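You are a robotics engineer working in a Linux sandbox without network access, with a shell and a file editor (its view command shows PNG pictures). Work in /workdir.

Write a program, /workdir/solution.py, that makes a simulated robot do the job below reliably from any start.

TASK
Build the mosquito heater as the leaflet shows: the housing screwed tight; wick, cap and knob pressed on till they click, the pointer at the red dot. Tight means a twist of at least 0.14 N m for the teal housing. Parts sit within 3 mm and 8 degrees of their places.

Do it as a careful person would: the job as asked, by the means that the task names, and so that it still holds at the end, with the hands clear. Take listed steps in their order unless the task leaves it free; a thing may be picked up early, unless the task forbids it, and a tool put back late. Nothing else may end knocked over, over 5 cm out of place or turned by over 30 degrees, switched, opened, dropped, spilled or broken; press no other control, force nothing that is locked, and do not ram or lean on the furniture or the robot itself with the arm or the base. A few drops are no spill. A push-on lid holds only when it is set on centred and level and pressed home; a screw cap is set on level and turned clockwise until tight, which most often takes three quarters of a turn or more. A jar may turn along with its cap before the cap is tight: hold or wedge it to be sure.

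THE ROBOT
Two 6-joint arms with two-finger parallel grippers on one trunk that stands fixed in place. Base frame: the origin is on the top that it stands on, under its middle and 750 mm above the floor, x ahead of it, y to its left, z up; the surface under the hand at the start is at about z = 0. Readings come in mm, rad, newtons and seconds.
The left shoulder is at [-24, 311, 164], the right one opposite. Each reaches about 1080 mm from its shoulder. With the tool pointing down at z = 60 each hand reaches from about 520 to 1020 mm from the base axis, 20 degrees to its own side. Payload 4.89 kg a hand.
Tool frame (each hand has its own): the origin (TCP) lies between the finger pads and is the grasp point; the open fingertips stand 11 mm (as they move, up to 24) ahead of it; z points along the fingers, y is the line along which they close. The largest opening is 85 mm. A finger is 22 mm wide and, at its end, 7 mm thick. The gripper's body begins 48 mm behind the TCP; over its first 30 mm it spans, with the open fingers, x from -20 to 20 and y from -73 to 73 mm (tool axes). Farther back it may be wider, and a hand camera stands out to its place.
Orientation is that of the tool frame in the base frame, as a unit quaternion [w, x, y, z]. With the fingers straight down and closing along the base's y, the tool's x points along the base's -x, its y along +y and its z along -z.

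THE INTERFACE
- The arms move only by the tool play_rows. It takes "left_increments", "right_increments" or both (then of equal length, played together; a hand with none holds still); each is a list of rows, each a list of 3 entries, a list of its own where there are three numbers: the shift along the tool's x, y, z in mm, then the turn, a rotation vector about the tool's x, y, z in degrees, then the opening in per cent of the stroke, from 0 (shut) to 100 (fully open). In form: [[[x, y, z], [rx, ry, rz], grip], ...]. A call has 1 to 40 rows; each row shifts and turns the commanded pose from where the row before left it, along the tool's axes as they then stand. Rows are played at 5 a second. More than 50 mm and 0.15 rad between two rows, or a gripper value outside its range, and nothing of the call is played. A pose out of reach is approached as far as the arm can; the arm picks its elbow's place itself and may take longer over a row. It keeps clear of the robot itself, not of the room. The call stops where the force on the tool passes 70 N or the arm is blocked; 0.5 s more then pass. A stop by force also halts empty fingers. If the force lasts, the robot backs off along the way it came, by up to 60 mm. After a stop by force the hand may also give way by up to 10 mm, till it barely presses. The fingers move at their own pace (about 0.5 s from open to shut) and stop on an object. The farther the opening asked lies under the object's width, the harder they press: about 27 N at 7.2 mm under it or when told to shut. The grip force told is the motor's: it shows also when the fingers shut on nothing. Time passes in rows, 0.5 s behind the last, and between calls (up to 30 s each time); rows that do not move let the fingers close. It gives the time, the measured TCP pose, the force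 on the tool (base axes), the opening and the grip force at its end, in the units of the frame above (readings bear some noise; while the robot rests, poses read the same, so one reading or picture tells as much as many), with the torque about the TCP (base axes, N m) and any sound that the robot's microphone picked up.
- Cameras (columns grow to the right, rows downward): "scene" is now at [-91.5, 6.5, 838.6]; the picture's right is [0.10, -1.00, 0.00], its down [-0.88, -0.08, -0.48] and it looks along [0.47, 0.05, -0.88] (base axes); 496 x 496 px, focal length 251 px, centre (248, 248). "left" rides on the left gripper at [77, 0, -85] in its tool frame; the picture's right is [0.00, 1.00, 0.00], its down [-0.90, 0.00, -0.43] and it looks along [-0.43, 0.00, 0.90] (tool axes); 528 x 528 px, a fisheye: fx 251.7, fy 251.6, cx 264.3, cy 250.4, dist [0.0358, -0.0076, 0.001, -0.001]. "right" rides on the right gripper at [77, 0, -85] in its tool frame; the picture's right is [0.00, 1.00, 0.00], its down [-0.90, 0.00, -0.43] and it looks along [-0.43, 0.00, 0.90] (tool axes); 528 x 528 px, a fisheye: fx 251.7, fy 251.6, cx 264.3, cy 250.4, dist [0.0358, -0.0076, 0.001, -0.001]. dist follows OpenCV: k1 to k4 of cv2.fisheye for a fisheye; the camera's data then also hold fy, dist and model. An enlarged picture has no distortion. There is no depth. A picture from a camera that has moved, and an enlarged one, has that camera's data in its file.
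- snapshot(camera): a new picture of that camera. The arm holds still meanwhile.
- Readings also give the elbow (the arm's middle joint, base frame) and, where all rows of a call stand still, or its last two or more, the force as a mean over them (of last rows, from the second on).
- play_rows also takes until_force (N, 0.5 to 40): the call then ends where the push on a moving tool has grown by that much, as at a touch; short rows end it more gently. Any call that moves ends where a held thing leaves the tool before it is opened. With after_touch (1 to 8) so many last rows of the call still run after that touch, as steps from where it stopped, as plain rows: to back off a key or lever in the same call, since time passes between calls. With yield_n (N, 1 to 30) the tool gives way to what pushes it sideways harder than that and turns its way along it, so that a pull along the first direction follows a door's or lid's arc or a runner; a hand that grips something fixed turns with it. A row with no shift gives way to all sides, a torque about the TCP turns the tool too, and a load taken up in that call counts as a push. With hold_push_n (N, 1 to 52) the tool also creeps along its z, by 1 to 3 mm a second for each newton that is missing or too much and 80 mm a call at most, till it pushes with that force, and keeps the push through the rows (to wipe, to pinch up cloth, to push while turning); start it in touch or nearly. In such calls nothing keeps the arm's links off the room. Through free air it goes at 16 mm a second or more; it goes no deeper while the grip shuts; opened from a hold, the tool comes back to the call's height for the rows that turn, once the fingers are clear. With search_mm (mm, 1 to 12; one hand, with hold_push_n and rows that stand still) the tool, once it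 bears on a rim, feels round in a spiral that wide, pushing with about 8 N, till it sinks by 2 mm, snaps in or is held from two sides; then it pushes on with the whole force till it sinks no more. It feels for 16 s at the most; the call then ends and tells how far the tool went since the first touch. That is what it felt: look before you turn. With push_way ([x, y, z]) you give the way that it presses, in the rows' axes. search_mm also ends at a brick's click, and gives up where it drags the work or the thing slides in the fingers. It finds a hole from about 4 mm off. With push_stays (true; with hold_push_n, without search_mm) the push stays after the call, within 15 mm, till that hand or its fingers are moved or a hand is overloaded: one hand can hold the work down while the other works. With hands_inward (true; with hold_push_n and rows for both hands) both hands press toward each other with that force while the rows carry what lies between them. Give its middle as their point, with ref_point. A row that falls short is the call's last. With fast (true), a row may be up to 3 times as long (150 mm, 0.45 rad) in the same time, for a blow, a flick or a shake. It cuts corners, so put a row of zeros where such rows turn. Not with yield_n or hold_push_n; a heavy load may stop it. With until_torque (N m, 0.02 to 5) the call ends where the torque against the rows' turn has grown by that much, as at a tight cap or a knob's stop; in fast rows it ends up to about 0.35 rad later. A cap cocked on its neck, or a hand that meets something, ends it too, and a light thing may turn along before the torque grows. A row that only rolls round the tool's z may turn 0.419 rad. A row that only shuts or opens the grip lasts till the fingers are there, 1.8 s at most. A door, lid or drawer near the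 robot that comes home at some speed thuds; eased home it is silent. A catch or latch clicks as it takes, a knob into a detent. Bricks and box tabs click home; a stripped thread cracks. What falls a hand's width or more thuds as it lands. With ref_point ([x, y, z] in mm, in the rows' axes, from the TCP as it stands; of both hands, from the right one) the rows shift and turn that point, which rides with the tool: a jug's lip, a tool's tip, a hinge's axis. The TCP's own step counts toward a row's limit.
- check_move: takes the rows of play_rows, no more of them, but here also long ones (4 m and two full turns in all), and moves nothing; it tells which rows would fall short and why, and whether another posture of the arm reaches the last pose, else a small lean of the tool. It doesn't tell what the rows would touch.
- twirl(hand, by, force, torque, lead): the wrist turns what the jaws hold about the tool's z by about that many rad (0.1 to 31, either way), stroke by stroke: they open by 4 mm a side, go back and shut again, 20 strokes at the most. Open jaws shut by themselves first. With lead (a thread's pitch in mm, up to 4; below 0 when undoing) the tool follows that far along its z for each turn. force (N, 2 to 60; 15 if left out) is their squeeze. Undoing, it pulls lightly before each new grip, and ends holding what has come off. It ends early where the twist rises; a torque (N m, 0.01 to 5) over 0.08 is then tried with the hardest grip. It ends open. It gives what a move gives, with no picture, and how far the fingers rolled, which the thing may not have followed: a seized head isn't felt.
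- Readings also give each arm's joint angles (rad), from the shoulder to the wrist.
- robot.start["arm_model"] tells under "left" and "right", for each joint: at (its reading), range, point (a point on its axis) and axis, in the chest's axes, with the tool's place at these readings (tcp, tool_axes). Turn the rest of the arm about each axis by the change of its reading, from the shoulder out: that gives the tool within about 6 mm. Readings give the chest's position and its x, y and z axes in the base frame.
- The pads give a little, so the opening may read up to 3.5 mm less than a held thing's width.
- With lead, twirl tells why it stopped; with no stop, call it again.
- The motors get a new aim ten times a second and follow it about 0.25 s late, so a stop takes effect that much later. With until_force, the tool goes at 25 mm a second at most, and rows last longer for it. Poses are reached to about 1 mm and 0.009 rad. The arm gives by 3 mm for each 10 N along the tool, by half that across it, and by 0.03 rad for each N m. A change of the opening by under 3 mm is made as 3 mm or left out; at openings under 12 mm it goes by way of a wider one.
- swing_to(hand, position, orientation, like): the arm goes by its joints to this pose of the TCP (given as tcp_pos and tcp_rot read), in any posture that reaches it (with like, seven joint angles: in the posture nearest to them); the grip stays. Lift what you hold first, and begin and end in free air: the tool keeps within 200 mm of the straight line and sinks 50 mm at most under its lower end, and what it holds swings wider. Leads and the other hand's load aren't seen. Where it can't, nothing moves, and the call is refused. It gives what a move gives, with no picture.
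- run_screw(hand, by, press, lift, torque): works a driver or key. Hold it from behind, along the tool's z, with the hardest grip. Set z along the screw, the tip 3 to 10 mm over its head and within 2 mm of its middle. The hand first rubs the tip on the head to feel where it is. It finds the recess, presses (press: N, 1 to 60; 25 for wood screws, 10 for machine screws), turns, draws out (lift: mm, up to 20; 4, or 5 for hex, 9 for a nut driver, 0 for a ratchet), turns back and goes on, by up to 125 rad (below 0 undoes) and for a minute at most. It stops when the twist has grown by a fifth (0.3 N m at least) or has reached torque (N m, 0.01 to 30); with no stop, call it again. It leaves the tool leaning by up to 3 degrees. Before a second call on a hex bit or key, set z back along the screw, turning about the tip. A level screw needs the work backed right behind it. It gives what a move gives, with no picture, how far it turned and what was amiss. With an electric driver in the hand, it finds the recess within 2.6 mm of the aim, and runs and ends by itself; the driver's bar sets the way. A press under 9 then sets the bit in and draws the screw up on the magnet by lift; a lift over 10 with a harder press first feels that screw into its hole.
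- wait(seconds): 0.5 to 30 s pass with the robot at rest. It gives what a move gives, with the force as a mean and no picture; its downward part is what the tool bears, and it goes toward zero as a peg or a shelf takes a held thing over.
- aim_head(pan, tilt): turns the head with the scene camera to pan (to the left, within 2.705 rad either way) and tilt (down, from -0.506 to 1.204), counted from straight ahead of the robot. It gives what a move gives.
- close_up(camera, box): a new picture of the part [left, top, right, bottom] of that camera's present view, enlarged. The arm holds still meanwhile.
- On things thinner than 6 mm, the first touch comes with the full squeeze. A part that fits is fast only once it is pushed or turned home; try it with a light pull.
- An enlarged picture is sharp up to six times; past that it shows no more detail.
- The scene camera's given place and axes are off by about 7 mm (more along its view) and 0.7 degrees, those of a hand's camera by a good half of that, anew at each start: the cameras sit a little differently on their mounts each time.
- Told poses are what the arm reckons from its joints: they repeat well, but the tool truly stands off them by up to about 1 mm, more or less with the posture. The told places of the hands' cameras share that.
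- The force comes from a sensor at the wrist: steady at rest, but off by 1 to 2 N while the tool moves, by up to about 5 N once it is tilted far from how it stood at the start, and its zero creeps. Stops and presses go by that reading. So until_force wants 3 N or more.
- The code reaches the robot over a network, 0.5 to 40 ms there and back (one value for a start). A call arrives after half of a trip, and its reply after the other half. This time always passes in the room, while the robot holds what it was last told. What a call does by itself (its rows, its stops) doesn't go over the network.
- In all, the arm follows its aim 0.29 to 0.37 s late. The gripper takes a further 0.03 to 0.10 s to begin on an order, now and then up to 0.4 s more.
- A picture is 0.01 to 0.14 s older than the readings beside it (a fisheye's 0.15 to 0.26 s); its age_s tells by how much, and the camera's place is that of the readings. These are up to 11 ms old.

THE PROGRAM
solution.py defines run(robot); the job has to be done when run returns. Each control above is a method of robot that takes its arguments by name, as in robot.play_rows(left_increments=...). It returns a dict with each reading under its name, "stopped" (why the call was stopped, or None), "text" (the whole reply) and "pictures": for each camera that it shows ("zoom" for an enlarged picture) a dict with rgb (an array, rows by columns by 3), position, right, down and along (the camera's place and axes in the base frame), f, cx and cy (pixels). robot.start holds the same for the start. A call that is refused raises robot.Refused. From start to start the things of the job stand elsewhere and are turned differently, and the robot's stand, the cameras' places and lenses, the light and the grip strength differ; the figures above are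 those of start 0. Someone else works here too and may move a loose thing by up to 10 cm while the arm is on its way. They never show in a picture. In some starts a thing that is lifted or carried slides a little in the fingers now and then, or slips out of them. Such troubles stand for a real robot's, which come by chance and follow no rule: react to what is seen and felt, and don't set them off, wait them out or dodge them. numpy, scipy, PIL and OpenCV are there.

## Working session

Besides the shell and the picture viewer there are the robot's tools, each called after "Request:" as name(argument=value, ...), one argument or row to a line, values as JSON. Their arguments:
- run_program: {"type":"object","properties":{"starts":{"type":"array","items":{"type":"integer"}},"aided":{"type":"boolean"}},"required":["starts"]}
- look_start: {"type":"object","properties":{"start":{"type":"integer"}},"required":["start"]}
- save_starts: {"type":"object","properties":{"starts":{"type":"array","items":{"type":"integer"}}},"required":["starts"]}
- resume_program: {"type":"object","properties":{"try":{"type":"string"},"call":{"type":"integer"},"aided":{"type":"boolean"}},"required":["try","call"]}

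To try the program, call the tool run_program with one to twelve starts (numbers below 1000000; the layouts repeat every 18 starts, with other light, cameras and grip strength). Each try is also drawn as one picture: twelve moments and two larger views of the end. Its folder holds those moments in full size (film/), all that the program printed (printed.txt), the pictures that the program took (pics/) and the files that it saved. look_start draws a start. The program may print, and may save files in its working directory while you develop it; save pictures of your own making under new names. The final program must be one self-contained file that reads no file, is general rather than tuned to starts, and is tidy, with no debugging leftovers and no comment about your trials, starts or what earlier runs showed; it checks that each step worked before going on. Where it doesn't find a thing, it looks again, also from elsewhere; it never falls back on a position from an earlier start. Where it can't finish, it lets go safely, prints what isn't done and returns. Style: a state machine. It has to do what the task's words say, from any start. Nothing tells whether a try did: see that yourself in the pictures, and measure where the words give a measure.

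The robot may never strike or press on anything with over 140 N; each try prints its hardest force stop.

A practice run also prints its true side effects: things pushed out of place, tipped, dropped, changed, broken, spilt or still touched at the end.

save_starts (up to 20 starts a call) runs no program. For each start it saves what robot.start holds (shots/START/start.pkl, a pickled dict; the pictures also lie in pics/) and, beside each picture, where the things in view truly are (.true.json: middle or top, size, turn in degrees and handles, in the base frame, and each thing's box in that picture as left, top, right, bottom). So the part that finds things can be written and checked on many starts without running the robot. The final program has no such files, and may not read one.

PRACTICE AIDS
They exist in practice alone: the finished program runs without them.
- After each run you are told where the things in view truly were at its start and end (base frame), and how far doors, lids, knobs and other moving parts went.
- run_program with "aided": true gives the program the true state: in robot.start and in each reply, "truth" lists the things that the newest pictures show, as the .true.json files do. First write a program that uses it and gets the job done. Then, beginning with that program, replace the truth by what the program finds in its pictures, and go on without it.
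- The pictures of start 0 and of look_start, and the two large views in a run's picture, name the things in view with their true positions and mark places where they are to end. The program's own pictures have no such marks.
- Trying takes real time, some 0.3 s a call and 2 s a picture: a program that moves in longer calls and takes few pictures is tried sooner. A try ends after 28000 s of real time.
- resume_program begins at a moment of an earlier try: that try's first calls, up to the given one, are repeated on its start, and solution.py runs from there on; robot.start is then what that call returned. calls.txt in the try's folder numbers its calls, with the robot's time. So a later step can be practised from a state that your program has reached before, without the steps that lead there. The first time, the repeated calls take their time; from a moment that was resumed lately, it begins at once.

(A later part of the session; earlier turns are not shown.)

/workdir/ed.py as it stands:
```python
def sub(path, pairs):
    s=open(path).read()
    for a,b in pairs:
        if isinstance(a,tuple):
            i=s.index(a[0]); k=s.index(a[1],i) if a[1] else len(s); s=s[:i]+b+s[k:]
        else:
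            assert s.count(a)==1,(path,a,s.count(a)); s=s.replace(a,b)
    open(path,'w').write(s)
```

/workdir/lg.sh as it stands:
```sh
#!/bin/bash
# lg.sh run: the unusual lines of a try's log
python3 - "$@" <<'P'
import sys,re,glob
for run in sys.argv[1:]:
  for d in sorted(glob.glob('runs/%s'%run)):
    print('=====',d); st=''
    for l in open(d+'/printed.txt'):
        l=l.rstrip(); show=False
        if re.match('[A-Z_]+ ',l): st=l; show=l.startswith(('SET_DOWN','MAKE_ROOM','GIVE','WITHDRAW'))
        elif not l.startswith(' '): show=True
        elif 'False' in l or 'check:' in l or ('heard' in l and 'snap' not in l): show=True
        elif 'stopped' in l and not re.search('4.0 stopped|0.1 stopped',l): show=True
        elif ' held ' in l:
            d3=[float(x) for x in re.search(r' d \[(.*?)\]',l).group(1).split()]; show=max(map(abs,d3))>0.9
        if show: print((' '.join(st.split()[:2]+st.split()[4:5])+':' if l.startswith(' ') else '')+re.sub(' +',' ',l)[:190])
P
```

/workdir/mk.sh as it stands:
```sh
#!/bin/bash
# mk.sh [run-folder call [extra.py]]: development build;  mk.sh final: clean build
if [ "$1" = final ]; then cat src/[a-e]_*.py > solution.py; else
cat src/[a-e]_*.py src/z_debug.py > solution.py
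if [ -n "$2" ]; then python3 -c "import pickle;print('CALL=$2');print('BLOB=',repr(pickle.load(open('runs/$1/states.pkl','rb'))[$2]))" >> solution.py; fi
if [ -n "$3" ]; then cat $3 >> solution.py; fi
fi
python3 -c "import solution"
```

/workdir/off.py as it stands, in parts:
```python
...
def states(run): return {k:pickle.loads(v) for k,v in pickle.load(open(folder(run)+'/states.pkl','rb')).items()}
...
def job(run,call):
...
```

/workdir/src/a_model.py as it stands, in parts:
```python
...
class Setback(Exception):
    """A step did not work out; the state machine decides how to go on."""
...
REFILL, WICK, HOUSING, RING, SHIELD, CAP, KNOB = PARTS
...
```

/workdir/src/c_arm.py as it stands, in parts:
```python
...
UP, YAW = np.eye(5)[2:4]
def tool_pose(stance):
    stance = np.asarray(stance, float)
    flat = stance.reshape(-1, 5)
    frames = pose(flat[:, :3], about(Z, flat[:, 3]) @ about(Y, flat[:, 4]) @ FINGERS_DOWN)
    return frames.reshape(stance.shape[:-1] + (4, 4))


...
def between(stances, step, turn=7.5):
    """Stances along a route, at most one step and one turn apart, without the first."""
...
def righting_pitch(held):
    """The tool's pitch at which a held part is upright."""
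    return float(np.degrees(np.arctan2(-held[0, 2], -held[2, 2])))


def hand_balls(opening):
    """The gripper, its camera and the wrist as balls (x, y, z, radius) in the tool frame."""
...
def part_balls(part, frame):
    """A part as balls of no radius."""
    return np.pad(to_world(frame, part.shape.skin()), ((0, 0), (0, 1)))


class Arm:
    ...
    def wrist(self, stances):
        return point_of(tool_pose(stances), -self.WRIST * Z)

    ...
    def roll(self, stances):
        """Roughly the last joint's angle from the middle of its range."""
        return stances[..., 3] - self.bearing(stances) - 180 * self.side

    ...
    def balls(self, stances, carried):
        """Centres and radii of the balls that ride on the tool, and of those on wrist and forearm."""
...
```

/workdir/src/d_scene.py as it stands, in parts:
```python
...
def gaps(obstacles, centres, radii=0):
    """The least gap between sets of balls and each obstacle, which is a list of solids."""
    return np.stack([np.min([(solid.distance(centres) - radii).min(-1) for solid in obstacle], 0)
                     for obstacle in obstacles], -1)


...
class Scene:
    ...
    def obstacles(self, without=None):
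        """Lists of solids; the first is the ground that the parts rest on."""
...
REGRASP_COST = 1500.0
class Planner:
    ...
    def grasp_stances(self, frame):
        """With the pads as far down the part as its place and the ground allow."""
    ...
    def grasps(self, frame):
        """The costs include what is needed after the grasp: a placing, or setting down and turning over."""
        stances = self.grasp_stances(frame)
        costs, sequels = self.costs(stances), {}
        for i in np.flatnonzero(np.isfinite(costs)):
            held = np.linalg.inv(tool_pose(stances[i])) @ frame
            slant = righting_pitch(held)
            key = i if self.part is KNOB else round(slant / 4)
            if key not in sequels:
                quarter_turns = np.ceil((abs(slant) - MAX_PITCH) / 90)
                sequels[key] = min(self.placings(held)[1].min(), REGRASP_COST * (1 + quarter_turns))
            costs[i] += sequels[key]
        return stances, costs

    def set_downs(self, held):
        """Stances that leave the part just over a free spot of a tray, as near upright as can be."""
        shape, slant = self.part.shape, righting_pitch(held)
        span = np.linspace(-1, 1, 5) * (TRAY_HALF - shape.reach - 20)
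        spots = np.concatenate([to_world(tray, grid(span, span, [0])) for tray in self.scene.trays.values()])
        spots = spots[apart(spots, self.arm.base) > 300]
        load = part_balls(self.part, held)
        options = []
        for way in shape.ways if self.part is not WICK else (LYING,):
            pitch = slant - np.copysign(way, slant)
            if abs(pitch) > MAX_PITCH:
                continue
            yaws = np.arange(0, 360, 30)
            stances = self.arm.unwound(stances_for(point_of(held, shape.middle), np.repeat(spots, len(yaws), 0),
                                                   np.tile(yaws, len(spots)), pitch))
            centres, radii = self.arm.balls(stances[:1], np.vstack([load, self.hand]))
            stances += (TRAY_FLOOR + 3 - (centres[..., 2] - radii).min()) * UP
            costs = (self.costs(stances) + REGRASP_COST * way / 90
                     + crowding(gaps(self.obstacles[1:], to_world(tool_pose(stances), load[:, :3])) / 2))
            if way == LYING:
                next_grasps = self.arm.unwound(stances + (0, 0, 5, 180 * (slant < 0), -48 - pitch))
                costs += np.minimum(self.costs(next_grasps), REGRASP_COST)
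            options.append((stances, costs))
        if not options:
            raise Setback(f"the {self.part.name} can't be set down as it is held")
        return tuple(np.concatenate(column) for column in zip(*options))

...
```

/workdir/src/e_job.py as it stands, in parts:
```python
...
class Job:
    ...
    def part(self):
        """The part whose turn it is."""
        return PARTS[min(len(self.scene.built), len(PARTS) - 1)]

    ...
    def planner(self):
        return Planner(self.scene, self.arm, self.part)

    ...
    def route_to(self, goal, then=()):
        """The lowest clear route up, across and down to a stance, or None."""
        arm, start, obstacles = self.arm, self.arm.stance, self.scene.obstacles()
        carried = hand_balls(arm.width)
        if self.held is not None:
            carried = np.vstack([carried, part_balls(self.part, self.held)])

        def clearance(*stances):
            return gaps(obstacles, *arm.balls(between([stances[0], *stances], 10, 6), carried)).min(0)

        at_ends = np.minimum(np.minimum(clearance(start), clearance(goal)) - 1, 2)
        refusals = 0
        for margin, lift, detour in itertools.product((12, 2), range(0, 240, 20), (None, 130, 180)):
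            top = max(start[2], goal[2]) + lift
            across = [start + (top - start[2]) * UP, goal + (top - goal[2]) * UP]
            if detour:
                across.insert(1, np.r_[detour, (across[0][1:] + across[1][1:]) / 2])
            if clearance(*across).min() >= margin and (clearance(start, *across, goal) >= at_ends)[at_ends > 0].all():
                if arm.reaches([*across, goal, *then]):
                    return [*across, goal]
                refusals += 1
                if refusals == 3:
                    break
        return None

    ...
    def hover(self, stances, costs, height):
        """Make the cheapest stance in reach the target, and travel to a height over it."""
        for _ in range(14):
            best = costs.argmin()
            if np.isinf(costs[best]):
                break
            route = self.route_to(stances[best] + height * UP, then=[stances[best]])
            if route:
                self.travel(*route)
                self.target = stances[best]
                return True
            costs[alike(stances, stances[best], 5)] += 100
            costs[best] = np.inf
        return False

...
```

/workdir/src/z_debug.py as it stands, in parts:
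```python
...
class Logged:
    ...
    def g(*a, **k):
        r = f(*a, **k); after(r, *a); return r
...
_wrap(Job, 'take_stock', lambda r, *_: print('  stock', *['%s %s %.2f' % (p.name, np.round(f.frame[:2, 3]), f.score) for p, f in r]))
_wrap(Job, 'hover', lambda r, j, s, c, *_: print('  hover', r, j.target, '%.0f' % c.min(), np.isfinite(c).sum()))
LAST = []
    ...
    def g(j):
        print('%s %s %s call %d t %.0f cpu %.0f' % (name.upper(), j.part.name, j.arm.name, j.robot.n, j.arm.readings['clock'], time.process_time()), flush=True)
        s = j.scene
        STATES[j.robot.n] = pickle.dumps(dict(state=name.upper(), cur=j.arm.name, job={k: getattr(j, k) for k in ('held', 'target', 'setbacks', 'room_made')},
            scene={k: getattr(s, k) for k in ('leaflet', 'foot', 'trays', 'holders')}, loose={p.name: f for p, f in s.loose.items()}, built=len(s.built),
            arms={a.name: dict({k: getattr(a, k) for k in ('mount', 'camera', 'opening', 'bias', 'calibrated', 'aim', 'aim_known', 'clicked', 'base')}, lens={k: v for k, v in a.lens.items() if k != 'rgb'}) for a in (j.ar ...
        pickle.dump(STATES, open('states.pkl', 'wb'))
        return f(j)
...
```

```bash
cd /workdir && awk '/TEST DROP housing/{f=1} f' runs/022_start4/printed.txt | head -42 | cut -c1-165; echo; awk '/TEST DROP cap/{f=1} f' runs/022_start0/printed.txt | grep -v -E "find_tray|stock" | head -75 | cut -c1-150
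```

```text
TEST DROP housing [ 93.23 178.92 143.7 ]
  #116 r [97.6, 159.6, 210.5] F [0.8, 0.2, -1.2] Tz 0.0 w 66.8 0.0 heard: thud
TRUE [('teal housing', [55.0, 173.0, 34.0], 90)]
housing, carry: it is no longer between the fingers
RECOVER housing right call 118 t 189 cpu 30
FIND housing right call 118 t 189 cpu 30
  v34 find_tray [ 40.49 218.49   0.  ] lean 0.0 hd -6.2/0.0 s 0.65/0.99
  stock
  v35 loose housing [ 86.35 175.46   5.  ] lean 0.0 hd 0.0/0.0 s 0.11/0.30
  v35 loose housing [ 87.22 175.71  79.5 ] lean 180.0 hd 180.0/0.0 s 0.15/0.38
  v36 loose housing [ 92.39 172.95  34.24] lean 90.2 hd -1.7/178.4 s 0.62/0.95
  v36 loose housing [ 18.91 175.22  31.62] lean 92.4 hd -2.0/-2.0 s 0.34/0.71
APPROACH housing right call 124 t 192 cpu 37
  hover True [ 28.69 174.74  41.29  -1.62 -30.  ] 1721 20
  v37 loose housing [ 92.09 173.09  34.16] lean 90.1 hd -0.9/178.5 s 0.58/0.94
GRASP housing right call 128 t 205 cpu 39
CARRY housing right call 132 t 213 cpu 39
  v38 held [51.2  -0.11 39.01] d [-0.05 -0.11  0.34] tilt 60.1 s 0.59/0.91 at [  85.92 -144.53   53.14]
  hover False [ 28.38 174.83  41.25  -1.62 -30.  ] inf 0
SET_DOWN housing right call 133 t 213 cpu 40
  #134 check: 13 right hand would fall short: row 13 (row 13: the arm would meet the other arm; short by 13.0 mm and 0.0 rad; no clear posture reaches the last pose 
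  #135 check: 14 right hand would fall short: row 14 (row 14: the arm would meet the other arm; short by 11.0 mm and 0.0 rad; no clear posture reaches the last pose 
  #136 check: 15 right hand would fall short: row 3, 15 (row 3: the arm would meet the robot's body; short by 13.0 mm and 0.0 rad; no clear posture reaches the last 
  #137 check: 15 right hand would fall short: row 3 (row 3: the arm would meet the robot's body; short by 31.0 mm and 0.0 rad; another posture of the arm reaches the
  #138 check: 15 right hand would fall short: row 3 (row 3: the arm would meet the robot's body; short by 47.0 mm and 0.0 rad; another posture of the arm reaches the
  #139 check: 13 right hand would fall short: row 8, 9, 13 (row 8: the arm would meet the robot's body; short by 5.0 mm and 0.07 rad; no clear posture reaches the la
  #140 check: 13 right hand would fall short: row 13 (row 13: the arm would meet the other arm; short by 18.0 mm and 0.0 rad; no clear posture reaches the last pose 
  #141 check: 14 right hand would fall short: row 14 (row 14: the arm would meet the other arm; short by 18.0 mm and 0.0 rad; no clear posture reaches the last pose 
  #142 check: 15 right hand would fall short: row 3 (row 3: the arm would meet the robot's body; short by 31.0 mm and 0.0 rad; another posture of the arm reaches the
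  #143 check: 15 right hand would fall short: row 3 (row 3: the arm would meet the robot's body; short by 47.0 mm and 0.0 rad; another posture of the arm reaches the
  #144 check: 13 right hand would fall short: row 8, 9, 13 (row 8: the arm would meet the robot's body; short by 6.0 mm and 0.07 rad; no clear posture reaches the la
  #145 check: 14 right hand would fall short: row 14 (row 14: the arm would meet the other arm; short by 4.0 mm and 0.0 rad; no clear posture reaches the last pose f
  #146 check: 15 right hand would fall short: row 3, 15 (row 3: the arm would meet the robot's body; short by 13.0 mm and 0.0 rad; no clear posture reaches the last 
  #147 check: 14 right hand would fall short: row 14 (row 14: the arm would meet the robot's body; short by 20.0 mm and 0.0 rad; no clear posture reaches the last po
  #148 check: 15 right hand would fall short: row 3, 15 (row 3: the arm would meet the robot's body; short by 13.0 mm and 0.0 rad; no clear posture reaches the last 
  #149 check: 15 right hand would fall short: row 3, 15 (row 3: the arm would meet the robot's body; short by 31.0 mm and 0.0 rad; no clear posture reaches the last 
  #150 check: 15 right hand would fall short: row 3 (row 3: the arm would meet the robot's body; short by 47.0 mm and 0.0 rad; another posture of the arm reaches the
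  #151 check: 14 right hand would fall short: row 9, 10, 13, 14 (row 9: the arm would meet the robot's body; short by 6.0 mm and 0.07 rad; no clear posture reaches t
  #152 check: 15 right hand would fall short: row 3, 14, 15 (row 3: the arm would meet the robot's body; short by 13.0 mm and 0.0 rad; no clear posture reaches the l
  #153 check: 15 right hand would fall short: row 3, 14, 15 (row 3: the arm would meet the robot's body; short by 31.0 mm and 0.0 rad; no clear posture reaches the l
  hover False [ 28.38 174.83  41.25  -1.62 -30.  ] 1919 80
housing, set_down: there is no room to set it down

TEST DROP cap [  77.6  -150.35  147.4 ]
  #280 l [85.2, -132.3, 173.5] F [0.2, -0.1, 0.3] Tz 0.02 w 65.9 0.1 heard: thud
TRUE [('vented cap', [79.0, -220.0, 20.0], 180)]
cap, carry: it is no longer between the fingers
RECOVER cap left call 282 t 502 cpu 95
FIND cap left call 284 t 506 cpu 95
  v77 loose cap [  76.95 -219.23    8.43] lean 1.1 hd 0.0/-152.5 s 0.50/0.69
  v77 loose cap [  77.64 -219.03   35.  ] lean 180.0 hd 180.0/0.0 s 0.70/0.87
APPROACH cap left call 289 t 510 cpu 98
  hover True [  73.37 -217.89   31.73  -15.    -32.  ] 3233 50
  v78 loose cap [  77.58 -219.29   35.  ] lean 180.0 hd 180.0/0.0 s 0.54/0.63
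cap, approach: it is not where it was seen
RECOVER cap left call 293 t 519 cpu 100
FIND cap left call 295 t 523 cpu 100
  v80 loose cap [  77.21 -219.09    8.7 ] lean 1.3 hd -0.0/-151.4 s 0.49/0.70
  v80 loose cap [  77.84 -218.94   35.  ] lean 180.0 hd 180.0/0.0 s 0.69/0.85
APPROACH cap left call 300 t 528 cpu 103
  hover True [  80.97 -222.07   31.73  -45.     32.  ] 3236 50
  v81 loose cap [  76.86 -218.77   35.  ] lean 180.0 hd 180.0/0.0 s 0.63/0.84
GRASP cap left call 304 t 537 cpu 104
CARRY cap left call 308 t 545 cpu 104
  v82 held [-5.59 -0.01 -0.6 ] d [-0.08 -0.01 -0.03] tilt -148.4 s 0.67/0.96 at [ 42.42 229.6   54.77]
  hover False [  79.99 -221.9    31.73  -45.     32.  ] inf 0
SET_DOWN cap left call 309 t 545 cpu 105
  hover True [  63.21 -203.64   32.11   30.     31.61] 3226 131
  #312 l [64.0, -204.7, 31.8] F [1.4, 1.1, -0.3] Tz 0.06 w 58.0 26.8 4.0 stopped in row 15 (left hand): touch
RECOVER cap left call 314 t 558 cpu 107
FIND cap left call 316 t 561 cpu 107
  v84 loose cap [  57.47 -205.11    5.  ] lean 0.0 hd 0.0/0.0 s 0.39/0.53
  v84 loose cap [  60.07 -205.47   35.  ] lean 180.0 hd 180.0/0.0 s 0.70/0.83
  v85 loose cap [ 160.98 -178.91   31.1 ] lean 89.1 hd 178.8/178.8 s 0.53/0.73
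  v85 loose cap [ 130.25 -176.67   35.65] lean 91.7 hd -1.1/-1.1 s 0.42/0.52
  v86 loose cap [  60.06 -205.47   35.  ] lean 180.0 hd 180.0/0.0 s 0.70/0.84
  v86 loose cap [  57.61 -206.45    5.  ] lean 0.0 hd 0.0/180.0 s 0.40/0.53
APPROACH cap left call 323 t 566 cpu 123
  hover True [  64.34 -206.61   31.73  -15.     32.  ] 3233 60
  v87 loose cap [  59.74 -205.91   35.  ] lean 180.0 hd 180.0/0.0 s 0.66/0.87
GRASP cap left call 327 t 587 cpu 124
CARRY cap left call 331 t 594 cpu 124
  v88 held [-5.86  0.26 -0.2 ] d [-0.3   0.26 -0.02] tilt -148.1 s 0.65/0.93 at [ 60.99 218.91  55.07]
  hover False [  64.01 -207.05   31.73  -15.     32.  ] inf 0
SET_DOWN cap left call 332 t 594 cpu 124
  hover True [  63.42 -208.26   32.32  -30.     31.89] 3223 131
  #335 l [63.9, -208.4, 32.1] F [0.2, -1.0, 1.9] Tz 0.01 w 58.0 26.3 4.0 stopped in row 15 (left hand): touch
RECOVER cap left call 337 t 606 cpu 126
FIND cap left call 339 t 610 cpu 126
  v90 loose cap [  58.72 -205.47    8.16] lean 0.9 hd 0.0/-118.9 s 0.48/0.67
  v90 loose cap [  59.8  -205.36   35.  ] lean 180.0 hd 180.0/0.0 s 0.71/0.87
APPROACH cap left call 344 t 614 cpu 130
  hover True [  55.97 -207.57   31.73   30.    -32.  ] 3235 60
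  v91 loose cap [  59.63 -205.77   35.  ] lean 180.0 hd 180.0/0.0 s 0.54/0.63
cap, approach: it is not where it was seen
RECOVER cap left call 348 t 623 cpu 131
FIND cap left call 350 t 627 cpu 131
  v93 loose cap [  58.43 -205.82    8.14] lean 0.5 hd -0.0/-162.1 s 0.48/0.69
  v93 loose cap [  59.53 -205.7    35.  ] lean 180.0 hd 180.0/0.0 s 0.70/0.88
APPROACH cap left call 355 t 632 cpu 134
  hover True [  62.66 -208.82   31.73  135.    -32.  ] 3245 60
  v94 loose cap [  59.45 -205.77   35.  ] lean 180.0 hd 180.0/0.0 s 0.57/0.63
cap, approach: it is not where it was seen
RECOVER cap left call 359 t 643 cpu 136
FIND cap left call 361 t 647 cpu 136
  v96 loose cap [  58.23 -205.82    8.14] lean 0.6 hd -0.0/-132.1 s 0.48/0.66
  v96 loose cap [  59.36 -205.68   35.  ] lean 180.0 hd 180.0/0.0 s 0.70/0.80
  v97 loose cap [ 160.76 -178.87   30.37] lean 89.2 hd 178.9/178.9 s 0.53/0.73
  v97 loose cap [ 130.01 -176.86   36.13] lean 91.6 hd -1.1/-1.1 s 0.42/0.52
  v98 loose cap [  59.39 -205.62   35.  ] lean 180.0 hd 180.0/0.0 s 0.70/0.87
  v98 loose cap [  58.29 -205.77    8.23] lean 0.5 hd 0.0/149.4 s 0.48/0.68
APPROACH cap left call 368 t 654 cpu 151
  hover True [  54.94 -205.68   31.73  180.     32.  ] 3250 60
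  v99 loose cap [  59.84 -205.69   35.  ] lean 180.0 hd 180.0/0.0 s 0.64/0.92
GRASP cap left call 373 t 682 cpu 152
CARRY cap left call 377 t 689 cpu 152
  v100 held [-5.3   0.02  0.49] d [-0.18  0.02 -0.01] tilt -147.9 s 0.62/0.95 at [ 60.06 217.91  54.  ]
  hover False [  55.42 -205.69   31.73  180.     32.  ] inf 0
```

```bash
cd /workdir && python3 - <<'E'
from ed import sub
sub('src/d_scene.py',[
(('        stances = self.grasp_stances(frame)\n        costs, sequels','    def set_downs('),'''        stances = self.grasp_stances(frame)
        costs, placings, set_downs = self.costs(stances), {}, {}
        for i in np.flatnonzero(np.isfinite(costs)):
            held = np.linalg.inv(tool_pose(stances[i])) @ frame
            slant = round(righting_pitch(held) / 4)
            if slant not in placings or self.part is KNOB:
                placings[slant] = self.placings(held)[1].min()
            if np.isinf(placings[slant]) and slant not in set_downs:
                set_downs[slant] = REGRASP_COST + self.set_downs(held)[1].min(initial=3 * REGRASP_COST)
            costs[i] += min(placings[slant], set_downs.get(slant, np.inf))
        return stances, costs

'''),
('''        options = []
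        for way in shape.ways if''','''        options = [(np.zeros((0, 5)), [])]
        for way in shape.ways if'''),
('''        if not options:
            raise Setback(f"the {self.part.name} can't be set down as it is held")
''',''),
])
sub('src/e_job.py',[('''            best = costs.argmin()
            if np.isinf(costs[best]):
                break
''','''            if np.isinf(costs).all():
                break
            best = costs.argmin()
'''),
('''            if detour:
''','''            if detour:
                across[0][4] = 0
''')])
sub('src/z_debug.py',[("'%.0f' % c.min()","'%.0f' % c.min(initial=np.inf)")])
from off import *
for run,call in (('022_start0',300),('022_start4',124),('020_start113',259),('022_start9',146)):
    if call not in states(run): print([ (k,v['state']) for k,v in states(run).items() if 130<k<160]); continue
    j=job(run,call); fr=j.scene.loose[j.part]; t=time.time(); s,c=j.planner.grasps(fr); print(j.part.name,time.time()-t)
    for i in np.argsort(c)[:4]:
        held=np.linalg.inv(tool_pose(s[i]))@fr; s2,c2=j.planner.set_downs(held)
        print(s[i],c[i].round(),righting_pitch(held),s2[c2.argmin()],c2.min().round(),(c2<c2.min()+700).sum())
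E
```

```text
cap 8.975274801254272
[  71.93 -218.94   30.8     0.    -45.  ] 4051.0 135.0 [  48.95 -180.08   43.     60.     45.  ] 2204.0 1
[  71.93 -218.94   30.8   180.     45.  ] 4074.0 -135.0 [  48.95 -180.08   43.    240.    -45.  ] 2200.0 1
[  72.13 -217.41   30.8   -15.    -45.  ] 4081.0 135.0 [  48.95 -180.08   42.01   60.     45.  ] 2220.0 1
[  72.13 -217.41   30.8   165.     45.  ] 4101.0 -135.00000000000003 [  48.95 -180.08   42.01  240.    -45.  ] 2209.0 1
housing 30.074754238128662
[ 28.69 174.74  41.29  -1.62 -30.  ] 2104.0 60.16947377810745 [  44.98  238.84   71.71 -210.     60.17] 383.0 21
[  28.69  174.74   41.29 -181.62   30.  ] 2104.0 -60.16947377810746 [ 44.98 238.84  71.71 -30.   -60.17] 365.0 21
[ 27.53 174.78  40.68  -1.62 -37.5 ] 2121.0 52.66947377810744 [  45.5   238.54   72.87 -210.     52.67] 318.0 46
[  27.53  174.78   40.68 -181.62   37.5 ] 2121.0 -52.66947377810744 [ 45.5  238.54  72.87 -30.   -52.67] 300.0 46
knob 3.582242965698242
[  87.87 -275.46   31.8   120.      0.  ] 293.0 -0.0 [  23.46 -237.61   34.8     0.      0.  ] 81.0 233
[  87.87 -275.46   31.8    30.      0.  ] 307.0 -0.0 [  23.46 -237.61   34.8     0.      0.  ] 81.0 233
[  87.87 -275.46   31.8   210.      0.  ] 345.0 -0.0 [  23.46 -237.61   34.8     0.      0.  ] 81.0 233
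[  89.42 -274.57   32.58  210.     -8.  ] 380.0 -8.0 [  24.54 -261.95   35.58    0.     -8.  ] 109.0 232
housing 17.94014859199524
[ 63.75 223.68  40.75 -60.97  30.  ] 2213.0 -60.03355087632472 [ 69.72 220.16  71.73 -30.   -60.03] 363.0 26
[  63.75  223.68   40.75 -240.97  -30.  ] 2249.0 60.03355087632472 [  69.72  220.16   71.73 -210.     60.03] 381.0 23
[  60.49  229.57   41.87 -240.97    0.  ] 3399.0 90.03355087632471 [ 67.56 224.44  45.35 -30.     0.03] 1872.0 15
[ 60.49 229.57  41.87 -60.97   0.  ] 3399.0 -90.03355087632471 [  67.56  224.44   45.35 -210.     -0.03] 1890.0 16
```

```bash
cd /workdir && ./mk.sh 022_start4 118
```

```text
(no output)
```

Request:
resume_program(
  try="022_start4",
  call=118,
  aided=true,
)

```text
start 4: the program ran to its end; ended at 405 s after 28 calls; force stops 0; side effects: none; picture: runs/023_start4/film.png
truly, at the start (base frame, mm): heater foot middle [109.0, -23.0, 19.0], turned -105.0 degrees; yellow refill middle [6.0, 256.0, 33.0], turned -95.0 degrees; clay heating ring middle [52.0, -181.0, 13.0], turned -88.0 degrees; teal housing middle [79.0, 234.0, 42.0], turned -95.0 degrees; vented cap middle [127.0, -189.0, 20.0], turned -88.0 degrees; timer knob middle [129.0, -264.0, 13.0], turned -18.0 degrees; heater leaflet middle [309.0, -1.0, 133.0], turned -90.0 degrees; yellow long-sleeved t-shirt middle [565.0, -156.0, 24.0], its own corners (two of the hem, then the upper outer ends) [[627.0, -116.0, 9.0], [631.0, -157.0, 6.0], [601.0, -235.0, 8.0], [488.0, -148.0, 6.0]], the middle of its top edge [589.0, -239.0, 6.0], 18% lying open; laundry tray middle [560.0, -10.0, 20.0], turned -90.0 degrees; red t-shirt middle [552.0, 140.0, 23.0], its own corners (two of the hem, then the upper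 outer ends) [[636.0, 108.0, 7.0], [553.0, 95.0, 26.0], [521.0, 187.0, 6.0], [629.0, 24.0, 6.0]], the middle of its top edge [461.0, 146.0, 8.0], 25% lying open
truly, at the end (base frame, mm): heater foot middle [128.0, -23.0, 19.0], turned -105.0 degrees; yellow refill middle [137.0, 10.0, 52.0], turned -66.0 degrees; clay heating ring middle [52.0, -181.0, 13.0], turned -88.0 degrees; heat shield middle [54.0, -256.0, 14.0], turned -88.0 degrees; wick middle [137.0, 10.0, 74.0], turned -96.0 degrees; teal housing middle [56.0, 175.0, 34.0], turned -92.0 degrees; vented cap middle [127.0, -189.0, 20.0], turned -88.0 degrees; timer knob middle [129.0, -264.0, 13.0], turned -18.0 degrees; refill tray middle [40.0, 218.0, 27.0], turned -96.0 degrees; heater leaflet middle [309.0, -1.0, 133.0], turned -90.0 degrees
.  ] 2103 20
  v4 loose housing [ 92.15 173.36  34.13] lean 90.2 hd 0.6/178.5 s 0.61/0.95
GRASP housing right call 129 t 232 cpu 36
CARRY housing right call 133 t 240 cpu 36
  v5 held [51.44 -0.13 39.2 ] d [-0.05 -0.13  0.45] tilt 60.0 s 0.60/0.91 at [  85.08 -144.53   52.83]
  hover False [ 28.44 175.11  41.21  -1.62 -30.  ] inf 0
SET_DOWN housing right call 134 t 240 cpu 37
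  hover False [ 28.44 175.11  41.21  -1.62 -30.  ] 1914 80
housing, set_down: there is no room to set it down
RECOVER housing right call 134 t 240 cpu 58
SET_DOWN housing right call 135 t 264 cpu 58
  hover False [ 28.44 175.11  41.21  -1.62 -30.  ] 1914 80
housing, set_down: there is no room to set it down
RECOVER housing right call 135 t 264 cpu 80
CARRY housing right call 136 t 288 cpu 80
  v6 held [51.33 -0.14 39.35] d [-0.11 -0.02  0.15] tilt 59.9 s 0.64/0.85 at [  85.03 -144.25   91.84]
  hover False [ 28.44 175.11  41.21  -1.62 -30.  ] inf 0
SET_DOWN housing right call 137 t 288 cpu 81
  hover False [ 28.44 175.11  41.21  -1.62 -30.  ] 1913 79
housing, set_down: there is no room to set it down
RECOVER housing right call 137 t 288 cpu 103
CARRY housing right call 138 t 313 cpu 103
  v7 held [51.32 -0.13 39.37] d [-0.01  0.02  0.02] tilt 59.9 s 0.67/0.81 at [  85.2  -144.5   112.12]
  hover False [ 28.44 175.11  41.21  -1.62 -30.  ] inf 0
SET_DOWN housing right call 139 t 313 cpu 105
  hover False [ 28.44 175.11  41.21  -1.62 -30.  ] 1913 79
housing, set_down: there is no room to set it down
RECOVER housing right call 139 t 313 cpu 126
SET_DOWN housing right call 140 t 337 cpu 126
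  hover False [ 28.44 175.11  41.21  -1.62 -30.  ] 1913 79
housing, set_down: there is no room to set it down
RECOVER housing right call 140 t 337 cpu 147
CARRY housing right call 141 t 360 cpu 147
  v8 held [51.31 -0.13 39.38] d [-0.01 -0.    0.01] tilt 59.8 s 0.65/0.83 at [  84.91 -144.5   152.07]
  hover False [ 28.44 175.11  41.21  -1.62 -30.  ] inf 0
SET_DOWN housing right call 142 t 360 cpu 148
  hover False [ 28.44 175.11  41.21  -1.62 -30.  ] 1913 79
housing, set_down: there is no room to set it down
RECOVER housing right call 142 t 360 cpu 170
GIVE_UP housing right call 142 t 360 cpu 170
  hover False [ 28.44 175.11  41.21  -1.62 -30.  ] 1913 79
housing, give_up: there is no room to set it down
WITHDRAW housing right call 142 t 360 cpu 191
  #143 r [28.2, 174.7, 41.7] F [-0.9, -0.6, -0.7] Tz -0.02 w 57.2 34.3 4.0 stopped in row 40 (right hand): touch
Not done: housing, ring, shield, cap, knob.
```

```bash
cd /workdir && ./lg.sh '023*' | cut -c1-150 | head -50; ./mk.sh 022_start0 295
```

```text
===== runs/023_start4
CARRY housing 133: hover False [ 28.44 175.11 41.21 -1.62 -30. ] inf 0
SET_DOWN housing right call 134 t 240 cpu 37
SET_DOWN housing 134: hover False [ 28.44 175.11 41.21 -1.62 -30. ] 1914 80
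housing, set_down: there is no room to set it down
SET_DOWN housing right call 135 t 264 cpu 58
SET_DOWN housing 135: hover False [ 28.44 175.11 41.21 -1.62 -30. ] 1914 80
housing, set_down: there is no room to set it down
CARRY housing 136: hover False [ 28.44 175.11 41.21 -1.62 -30. ] inf 0
SET_DOWN housing right call 137 t 288 cpu 81
SET_DOWN housing 137: hover False [ 28.44 175.11 41.21 -1.62 -30. ] 1913 79
housing, set_down: there is no room to set it down
CARRY housing 138: hover False [ 28.44 175.11 41.21 -1.62 -30. ] inf 0
SET_DOWN housing right call 139 t 313 cpu 105
SET_DOWN housing 139: hover False [ 28.44 175.11 41.21 -1.62 -30. ] 1913 79
housing, set_down: there is no room to set it down
SET_DOWN housing right call 140 t 337 cpu 126
SET_DOWN housing 140: hover False [ 28.44 175.11 41.21 -1.62 -30. ] 1913 79
housing, set_down: there is no room to set it down
CARRY housing 141: hover False [ 28.44 175.11 41.21 -1.62 -30. ] inf 0
SET_DOWN housing right call 142 t 360 cpu 148
SET_DOWN housing 142: hover False [ 28.44 175.11 41.21 -1.62 -30. ] 1913 79
housing, set_down: there is no room to set it down
GIVE_UP housing right call 142 t 360 cpu 170
GIVE_UP housing 142: hover False [ 28.44 175.11 41.21 -1.62 -30. ] 1913 79
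housing, give_up: there is no room to set it down
WITHDRAW housing right call 142 t 360 cpu 191
Not done: housing, ring, shield, cap, knob.
```

Request:
resume_program(
  try="022_start0",
  call=295,
  aided=true,
)

```text
start 0: the program ran to its end; ended at 775 s after 118 calls; force stops 0; side effects: none; picture: runs/024_start0/film.png
truly, at the start (base frame, mm): heater foot middle [118.0, -28.0, 19.0], turned -90.0 degrees; yellow refill middle [17.0, 225.0, 33.0], turned -92.0 degrees; clay heating ring middle [37.0, -183.0, 13.0], turned -91.0 degrees; heat shield middle [40.0, -240.0, 14.0], turned -176.0 degrees; teal housing middle [91.0, 207.0, 42.0], turned -92.0 degrees; vented cap middle [111.0, -194.0, 20.0], turned -91.0 degrees; timer knob middle [110.0, -269.0, 13.0], turned -21.0 degrees; folded teal t-shirt middle [305.0, -598.0, 31.0], turned -89.0 degrees; heater leaflet middle [310.0, -10.0, 133.0], turned -90.0 degrees; folded teal t-shirt middle [314.0, -593.0, 10.0], turned -91.0 degrees; yellow long-sleeved t-shirt middle [565.0, -156.0, 24.0], its own corners (two of the hem, then the upper outer ends) [[627.0, -116.0, 9.0], [631.0, -156.0, 6.0], [601.0, -235.0, 8.0], [488.0, -148.0, 6.0]], the middle of its top edge [589.0, -238.0, 6.0], 18% lying open; laundry tray middle [560.0, -10.0, 20.0], turned -90.0 degrees; red t-shirt middle [552.0, 140.0, 23.0], its own corners (two of the hem, then the upper outer ends) [[636.0, 108.0, 7.0], [553.0, 95.0, 26.0], [521.0, 188.0, 6.0], [629.0, 24.0, 6.0]], the middle of its top edge [461.0, 146.0, 8.0], 25% lying open
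truly, at the end (base frame, mm): heater foot middle [136.0, -28.0, 19.0], turned -95.0 degrees; teal housing middle [139.0, 6.0, 62.0], turned -100.0 degrees; vented cap middle [139.0, 6.0, 110.0], turned -49.0 degrees; timer knob middle [132.0, -68.0, 32.0], turned -97.0 degrees; heater leaflet middle [310.0, -10.0, 133.0], turned -90.0 degrees; heater parts tray middle [76.0, -224.0, 6.0], turned -91.0 degrees; refill tray middle [56.0, 188.0, 27.0], turned -92.0 degrees
58.0 26.9 4.0 stopped in row 8 (left hand): touch
  lowered True [-0.06  0.21 95.9 ] hd -175.3
PRESS cap left call 365 t 700 cpu 75
  #366 l [138.6, 6.0, 119.6] F [-1.9, 3.2, 9.7] Tz 0.02 w 58.0 27.0 12 heard: snap
INSPECT cap left call 366 t 701 cpu 75
  v18 loose cap [137.62   6.64  94.97] lean 0.0 hd 175.3/0.0 s 0.77/1.00
FIND knob left call 370 t 706 cpu 75
  v19 find_tray [  74.6  -222.66    0.  ] lean 0.0 hd -1.1/0.0 s 0.72/1.00
  stock knob [ 109. -269.] 0.72
  v20 loose knob [ 108.77 -268.26    5.  ] lean 0.0 hd -111.1/0.0 s 0.81/1.00
  v20 loose knob [ 109.3  -267.56   21.  ] lean 180.0 hd 180.0/0.0 s 0.61/0.95
APPROACH knob left call 375 t 710 cpu 77
  hover True [ 108.77 -268.26   31.8   120.      0.  ] 264 89
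  v21 loose knob [ 108.85 -268.56    5.  ] lean 0.0 hd -111.4/0.0 s 0.80/1.00
GRASP knob left call 379 t 723 cpu 81
CARRY knob left call 383 t 730 cpu 81
  v22 held [-0.67 -0.01 27.  ] d [-0.11 -0.01  0.  ] tilt 0.1 s 0.76/1.00 at [  6.56 202.66  25.1 ]
  hover True [132.16 -66.59  54.5   46.24   0.09] 97 1
  v23 foot True [137.6    6.88   0.  ] lean 0.0 hd -94.8/0.0 s 0.63/0.89
INSERT knob left call 387 t 736 cpu 83
  v24 held [-0.71  0.02 27.  ] d [-0.04  0.02 -0.  ] tilt 0.0 s 0.78/1.00 at [ -0.05   0.77 155.3 ]
  v25 dial [131.35 -66.7   24.  ] [137.59   7.04   0.  ] lean 0.0 hd -94.8/0.0 s 0.85/1.00
  v26 dial [131.61 -67.02  24.  ] [137.84   6.71   0.  ] lean 0.0 hd -94.8/0.0 s 0.83/1.00
  v27 held [-0.68  0.01 27.  ] d [ 0.02 -0.01  0.  ] tilt 0.2 s 0.77/1.00 at [-0.14  0.1  69.3 ]
  #395 l [132.7, -67.9, 52.6] F [-0.1, -0.3, 1.0] Tz 0.02 w 27.6 26.7 4.0 stopped in row 10 (left hand): touch
  v28 held [-0.68  0.   27.  ] d [ 0.01 -0.   -0.  ] tilt 0.1 s 0.72/0.97 at [-0.1   0.81 25.6 ]
  lowered True [-0.1   0.81 25.6 ] hd -0.2
PRESS knob left call 396 t 750 cpu 85
  #397 l [132.7, -67.9, 52.2] F [-1.2, 2.8, 11.4] Tz 0.02 w 27.6 27.0 12
  #398 l [132.7, -67.6, 51.1] F [-1.9, 3.4, 14.9] Tz 0.03 w 27.6 26.2 18
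PUSH knob left call 398 t 753 cpu 85
  v29 loose knob [131.61 -67.51  25.5 ] lean 0.0 hd 173.2/0.0 s 0.82/0.98
  hover True [131.61 -67.02  65.69  75.     0.  ] 8 36
  #406 l [132.9, -67.9, 65.5] F [0.4, 0.0, 1.9] Tz 0.04 w 0.0 17.5 4.0 stopped in row 11 (left hand): touch
  #407 l [132.8, -67.7, 64.3] F [-1.6, 4.4, 15.2] Tz 0.02 w 0.0 16.7 18 heard: snap
INSPECT knob left call 409 t 770 cpu 86
  v30 loose knob [131.24 -67.48  23.92] lean 0.0 hd 173.0/0.0 s 0.71/0.83
WITHDRAW knob left call 412 t 773 cpu 86
The heater is built.
```

```bash
cd /workdir && ./lg.sh '024*' | cut -c1-150 | head -50
```

```text
===== runs/024_start0
CARRY cap 309: hover False [ 71.83 -219.27 30.8 0. -45. ] inf 0
SET_DOWN cap left call 310 t 554 cpu 14
CARRY cap 332: hover False [ 40.69 -198.72 41.3 240.2 30. ] inf 0
SET_DOWN cap left call 333 t 640 cpu 65
WITHDRAW knob left call 412 t 773 cpu 86
The heater is built.
```

```bash
cd /workdir && python3 - <<'E'
from off import *
j=job('023_start4',134); arm=j.arm; s,c=j.planner.set_downs(j.held); ob=j.scene.obstacles()
print(arm.stance,arm.base,j.idle_arm.base)
for i in np.argsort(c)[:21]: print(s[i],c[i].round(),arm.wrist(s[i]),arm.roll(s[i]).round())
carried=np.vstack([hand_balls(57),part_balls(j.part,j.held)])
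def cl(*st): return gaps(ob,*arm.balls(between([st[0],*st],10,6),carried)).min(0).round()
st=arm.stance; g=s[c.argmin()]+25*UP
print(cl(st),cl(g),sep='\n')
for lift in (0,40,80,120):
    top=max(st[2],g[2])+lift; a=st+(top-st[2])*UP; b=g+(top-g[2])*UP; a0=a*(1,1,1,1,0)
    print(lift,cl(st,a),cl(st,a0),cl(a0,np.r_[130,(a0[1:]+b[1:])/2],b),cl(b,g),sep='\n')
E
```

```text
[ 28.56 175.13  61.12  -1.67 -30.02] [  60. -420.] [ 60. 420.]
[  43.95  239.81   72.18 -210.     60.04] 381.0 [-137.63  344.64  193.01] -125.0
[  51.83  230.     72.18 -210.     60.04] 381.0 [-129.75  334.84  193.01] -124.0
[  50.87  221.16   72.18 -210.     60.04] 384.0 [-130.71  325.99  193.01] -124.0
[  52.79  238.85   72.18 -210.     60.04] 391.0 [-128.79  343.68  193.01] -124.0
[  42.99  230.96   72.18 -210.     60.04] 392.0 [-138.59  335.8   193.01] -125.0
[  35.11  240.77   72.18 -210.     60.04] 398.0 [-146.48  345.6   193.01] -125.0
[  49.91  212.31   72.18 -210.     60.04] 400.0 [-131.67  317.15  193.01] -124.0
[  48.95  203.47   72.18 -210.     60.04] 411.0 [-132.63  308.3   193.01] -125.0
[  42.03  222.12   72.18 -210.     60.04] 424.0 [-139.55  326.95  193.01] -125.0
[  26.26  241.73   72.18 -210.     60.04] 438.0 [-155.32  346.56  193.01] -126.0
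[  34.14  231.92   72.18 -210.     60.04] 454.0 [-147.44  336.76  193.01] -125.0
[  41.07  213.27   72.18 -210.     60.04] 456.0 [-140.51  318.11  193.01] -125.0
[  17.42  242.69   72.18 -210.     60.04] 473.0 [-164.16  347.52  193.01] -127.0
[  40.11  204.43   72.18 -210.     60.04] 476.0 [-141.47  309.27  193.01] -125.0
[  33.18  223.08   72.18 -210.     60.04] 514.0 [-148.4   327.91  193.01] -126.0
[  25.3   232.88   72.18 -210.     60.04] 548.0 [-156.28  337.72  193.01] -126.0
[  32.22  214.23   72.18 -210.     60.04] 586.0 [-149.36  319.07  193.01] -126.0
[  31.26  205.39   72.18 -210.     60.04] 615.0 [-150.32  310.23  193.01] -126.0
[  16.46  233.84   72.18 -210.     60.04] 639.0 [-165.13  338.68  193.01] -127.0
[  24.34  224.04   72.18 -210.     60.04] 650.0 [-157.24  328.87  193.01] -126.0
[  23.38  215.19   72.18 -210.     60.04] 743.0 [-158.2   320.03  193.01] -126.0
[ 19.  11. 106. 268. 115.  26.  10. 257.  99. 294. 352. 298. 369.]
[ 28.  36.  16. 389. 131.  40.  34. 337. 166. 374. 416. 370. 437.]
0
[ 19.  11. 106. 268. 115.  26.  10. 257.  99. 294. 352. 298. 369.]
[ 19.   8.  98. 265. 115.  26.   2. 257.  99. 294. 352. 298. 369.]
[ 18. -42.  16. 217.  66.  12.  10. 206.  64. 229. 274. 205. 272.]
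[ 28.  36.  16. 389. 131.  40.  34. 337. 166. 374. 416. 370. 437.]
40
[ 19.  10. 106. 268. 115.  26.  10. 257.  99. 294. 352. 298. 369.]
[ 19.   8.  98. 267. 115.  26.   6. 257.  99. 294. 352. 298. 369.]
[ 58. -42.  16. 223.  84.  52.  39. 242.  87. 261. 302. 238. 301.]
[ 28.  36.  16. 389. 131.  40.  34. 337. 166. 374. 416. 370. 437.]
80
[ 19.   9. 106. 268. 115.  26.  10. 257.  99. 294. 352. 298. 369.]
[ 19.   8.  99. 268. 115.  26.   7. 257.  99. 294. 352. 298. 369.]
[ 98. -36.  16. 231. 102.  92.  68. 279. 117. 295. 333. 273. 332.]
[ 28.  36.  16. 389. 131.  40.  34. 337. 166. 374. 416. 370. 437.]
120
[ 19.   9. 106. 268. 115.  26.  10. 257.  99. 294. 352. 298. 369.]
[ 19.   8. 100. 268. 115.  26.   8. 257.  99. 294. 352. 298. 369.]
[138. -35.  20. 241. 120. 132. 105. 310. 143. 330. 364. 309. 365.]
[ 28.  36.  16. 389. 131.  40.  34. 337. 166. 374. 416. 370. 437.]
```

```bash
cd /workdir && python3 - <<'E'
from ed import sub
sub('src/e_job.py',[('''                across[0][4] = 0
''','''                across[0][4] = across[1][4] = 0
'''),
('''"""The lowest clear route up, across and down to a stance, or None."""''','''"""The lowest clear route up, across and down to a stance, or None. A detour keeps the hand upright."""''')])
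from off import *
j=job('023_start4',134); arm=j.arm; s,c=j.planner.set_downs(j.held)
Arm.reaches=lambda a,r:True
for i in np.argsort(c)[[0,5,22,25]]:
    t=time.time(); print(c[i],np.array(j.route_to(s[i]+25*UP)),time.time()-t)
E
./mk.sh 022_start4 118
```

```text
381.40111689697505 [[  28.56  175.13  117.18   -1.67    0.  ]
 [ 130.    207.47  117.18 -105.84    0.  ]
 [  43.95  239.81  117.18 -210.      0.  ]
 [  43.95  239.81   97.18 -210.     60.04]] 0.14948678016662598
398.32819798824784 [[  28.56  175.13  117.18   -1.67    0.  ]
 [ 130.    207.95  117.18 -105.84    0.  ]
 [  35.11  240.77  117.18 -210.      0.  ]
 [  35.11  240.77   97.18 -210.     60.04]] 0.13718724250793457
1985.3127991918745 [[ 28.56 175.13 110.27  -1.67   0.  ]
 [130.   211.98 110.27 -15.84   0.  ]
 [ 27.65 248.82 110.27 -30.     0.  ]
 [ 27.65 248.82  70.27 -30.   -29.96]] 0.11342000961303711
2068.853982206469 [[ 28.56 175.13 110.27  -1.67   0.  ]
 [130.   212.46 110.27 -15.84   0.  ]
 [ 18.81 249.78 110.27 -30.     0.  ]
 [ 18.81 249.78  70.27 -30.   -29.96]] 0.11279463768005371
```

Request:
resume_program(
  try="022_start4",
  call=118,
  aided=true,
)

```text
start 4: the program ran to its end; ended at 676 s after 276 calls; force stops 0; side effects: none; picture: runs/025_start4/film.png
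truly, at the start (base frame, mm): heater foot middle [109.0, -23.0, 19.0], turned -105.0 degrees; yellow refill middle [6.0, 256.0, 33.0], turned -95.0 degrees; clay heating ring middle [52.0, -181.0, 13.0], turned -88.0 degrees; teal housing middle [79.0, 234.0, 42.0], turned -95.0 degrees; vented cap middle [127.0, -189.0, 20.0], turned -88.0 degrees; timer knob middle [129.0, -264.0, 13.0], turned -18.0 degrees; heater leaflet middle [309.0, -1.0, 133.0], turned -90.0 degrees; yellow long-sleeved t-shirt middle [565.0, -156.0, 24.0], its own corners (two of the hem, then the upper outer ends) [[627.0, -116.0, 9.0], [631.0, -157.0, 6.0], [601.0, -235.0, 8.0], [488.0, -148.0, 6.0]], the middle of its top edge [589.0, -239.0, 6.0], 18% lying open; laundry tray middle [560.0, -10.0, 20.0], turned -90.0 degrees; red t-shirt middle [552.0, 140.0, 23.0], its own corners (two of the hem, then the upper outer ends) [[636.0, 108.0, 7.0], [553.0, 95.0, 26.0], [521.0, 187.0, 6.0], [629.0, 24.0, 6.0]], the middle of its top edge [461.0, 146.0, 8.0], 25% lying open
truly, at the end (base frame, mm): heater foot middle [127.0, -20.0, 19.0], turned -107.0 degrees; clay heating ring middle [137.0, 13.0, 107.0], turned -134.0 degrees; heat shield middle [137.0, 13.0, 108.0], turned -59.0 degrees; teal housing middle [136.0, 13.0, 62.0], turned 26.0 degrees; vented cap middle [136.0, 13.0, 110.0], turned -58.0 degrees; timer knob middle [115.0, -58.0, 32.0], turned -107.0 degrees; heater leaflet middle [309.0, -1.0, 133.0], turned -90.0 degrees; heater parts tray middle [93.0, -220.0, 6.0], turned -88.0 degrees; refill tray middle [40.0, 218.0, 27.0], turned -96.0 degrees
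 0.03  -0.02 146.3 ]
  v52 foot True [135.82  13.33   0.  ] lean 0.0 hd -106.6/0.0 s 0.46/0.97
  v53 held [ 0.06  0.01 25.8 ] d [ 0.01 -0.01 -0.  ] tilt -0.4 s 0.64/1.00 at [  0.15   0.03 125.5 ]
  #354 l [136.6, 12.5, 122.0] F [0.0, 0.0, 2.1] Tz 0.03 w 57.2 34.9 4.0 stopped in row 7 (left hand): touch
  lowered True [-0.03  0.29 96.2 ] hd -133.4
PRESS cap left call 354 t 614 cpu 130
  #355 l [136.7, 12.5, 121.6] F [-0.8, -0.5, 11.9] Tz 0.02 w 57.2 34.7 12
  #356 l [136.4, 12.6, 120.4] F [-1.4, 0.8, 17.8] Tz 0.02 w 57.2 34.7 18 heard: snap
INSPECT cap left call 356 t 617 cpu 130
  v54 loose cap [135.61  13.31  95.39] lean 0.0 hd 163.4/0.0 s 0.72/0.99
FIND knob left call 360 t 622 cpu 130
  v55 find_tray [  92.16 -219.06    0.  ] lean 0.0 hd 1.6/0.0 s 0.69/1.00
  stock knob [ 128. -263.] 0.72
  v56 loose knob [ 128.55 -263.1     5.  ] lean 0.0 hd -108.4/0.0 s 0.79/0.98
  v56 loose knob [ 128.87 -262.32   21.  ] lean 180.0 hd 180.0/0.0 s 0.54/0.91
APPROACH knob left call 365 t 626 cpu 132
  hover True [ 128.55 -263.1    31.8     0.      0.  ] 331 95
  v57 loose knob [ 128.55 -263.67    5.  ] lean 0.0 hd -107.9/0.0 s 0.80/1.00
GRASP knob left call 369 t 635 cpu 135
CARRY knob left call 373 t 642 cpu 135
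  v58 held [-0.51  0.05 26.9 ] d [-0.46  0.05 -0.  ] tilt -0.2 s 0.78/1.00 at [-71.89 193.91  24.6 ]
  hover True [114.71 -57.97  54.4  271.5   -0.24] 99 1
  v59 foot True [135.87  13.73   0.  ] lean 0.0 hd -106.8/0.0 s 0.50/0.93
INSERT knob left call 378 t 653 cpu 137
  v60 held [-0.5  -0.04 26.9 ] d [ 0.01 -0.08 -0.  ] tilt -0.5 s 0.77/0.98 at [  0.2   -0.16 155.1 ]
  v61 dial [114.49 -57.18  24.  ] [135.92  13.65   0.  ] lean 0.0 hd -106.8/0.0 s 0.85/1.00
  v62 dial [114.26 -57.21  24.  ] [135.69  13.62   0.  ] lean 0.0 hd -106.8/0.0 s 0.73/1.00
  v63 held [-0.52 -0.04 26.9 ] d [-0.02 -0.01 -0.  ] tilt -0.7 s 0.75/1.00 at [ 0.07 -0.55 69.1 ]
  #386 l [115.3, -58.4, 52.3] F [-0.4, -0.2, 2.1] Tz 0.02 w 26.8 34.8 4.0 stopped in row 10 (left hand): touch
  v64 held [-0.29 -0.05 26.66] d [ 0.23 -0.   -0.23] tilt -0.7 s 0.70/0.98 at [-0.02  0.65 25.64]
  lowered True [-0.02  0.65 25.64] hd -0.3
PRESS knob left call 387 t 666 cpu 139
  #388 l [115.5, -58.8, 52.1] F [-0.9, 1.4, 11.9] Tz 0.02 w 26.8 34.6 12
  #389 l [115.2, -58.6, 51.2] F [-3.1, 2.1, 17.5] Tz 0.06 w 26.8 34.6 18 heard: snap
INSPECT knob left call 389 t 670 cpu 139
  v65 loose knob [114.24 -57.55  24.81] lean 0.0 hd 163.2/0.0 s 0.77/1.00
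WITHDRAW knob left call 393 t 674 cpu 139
The heater is built.
```

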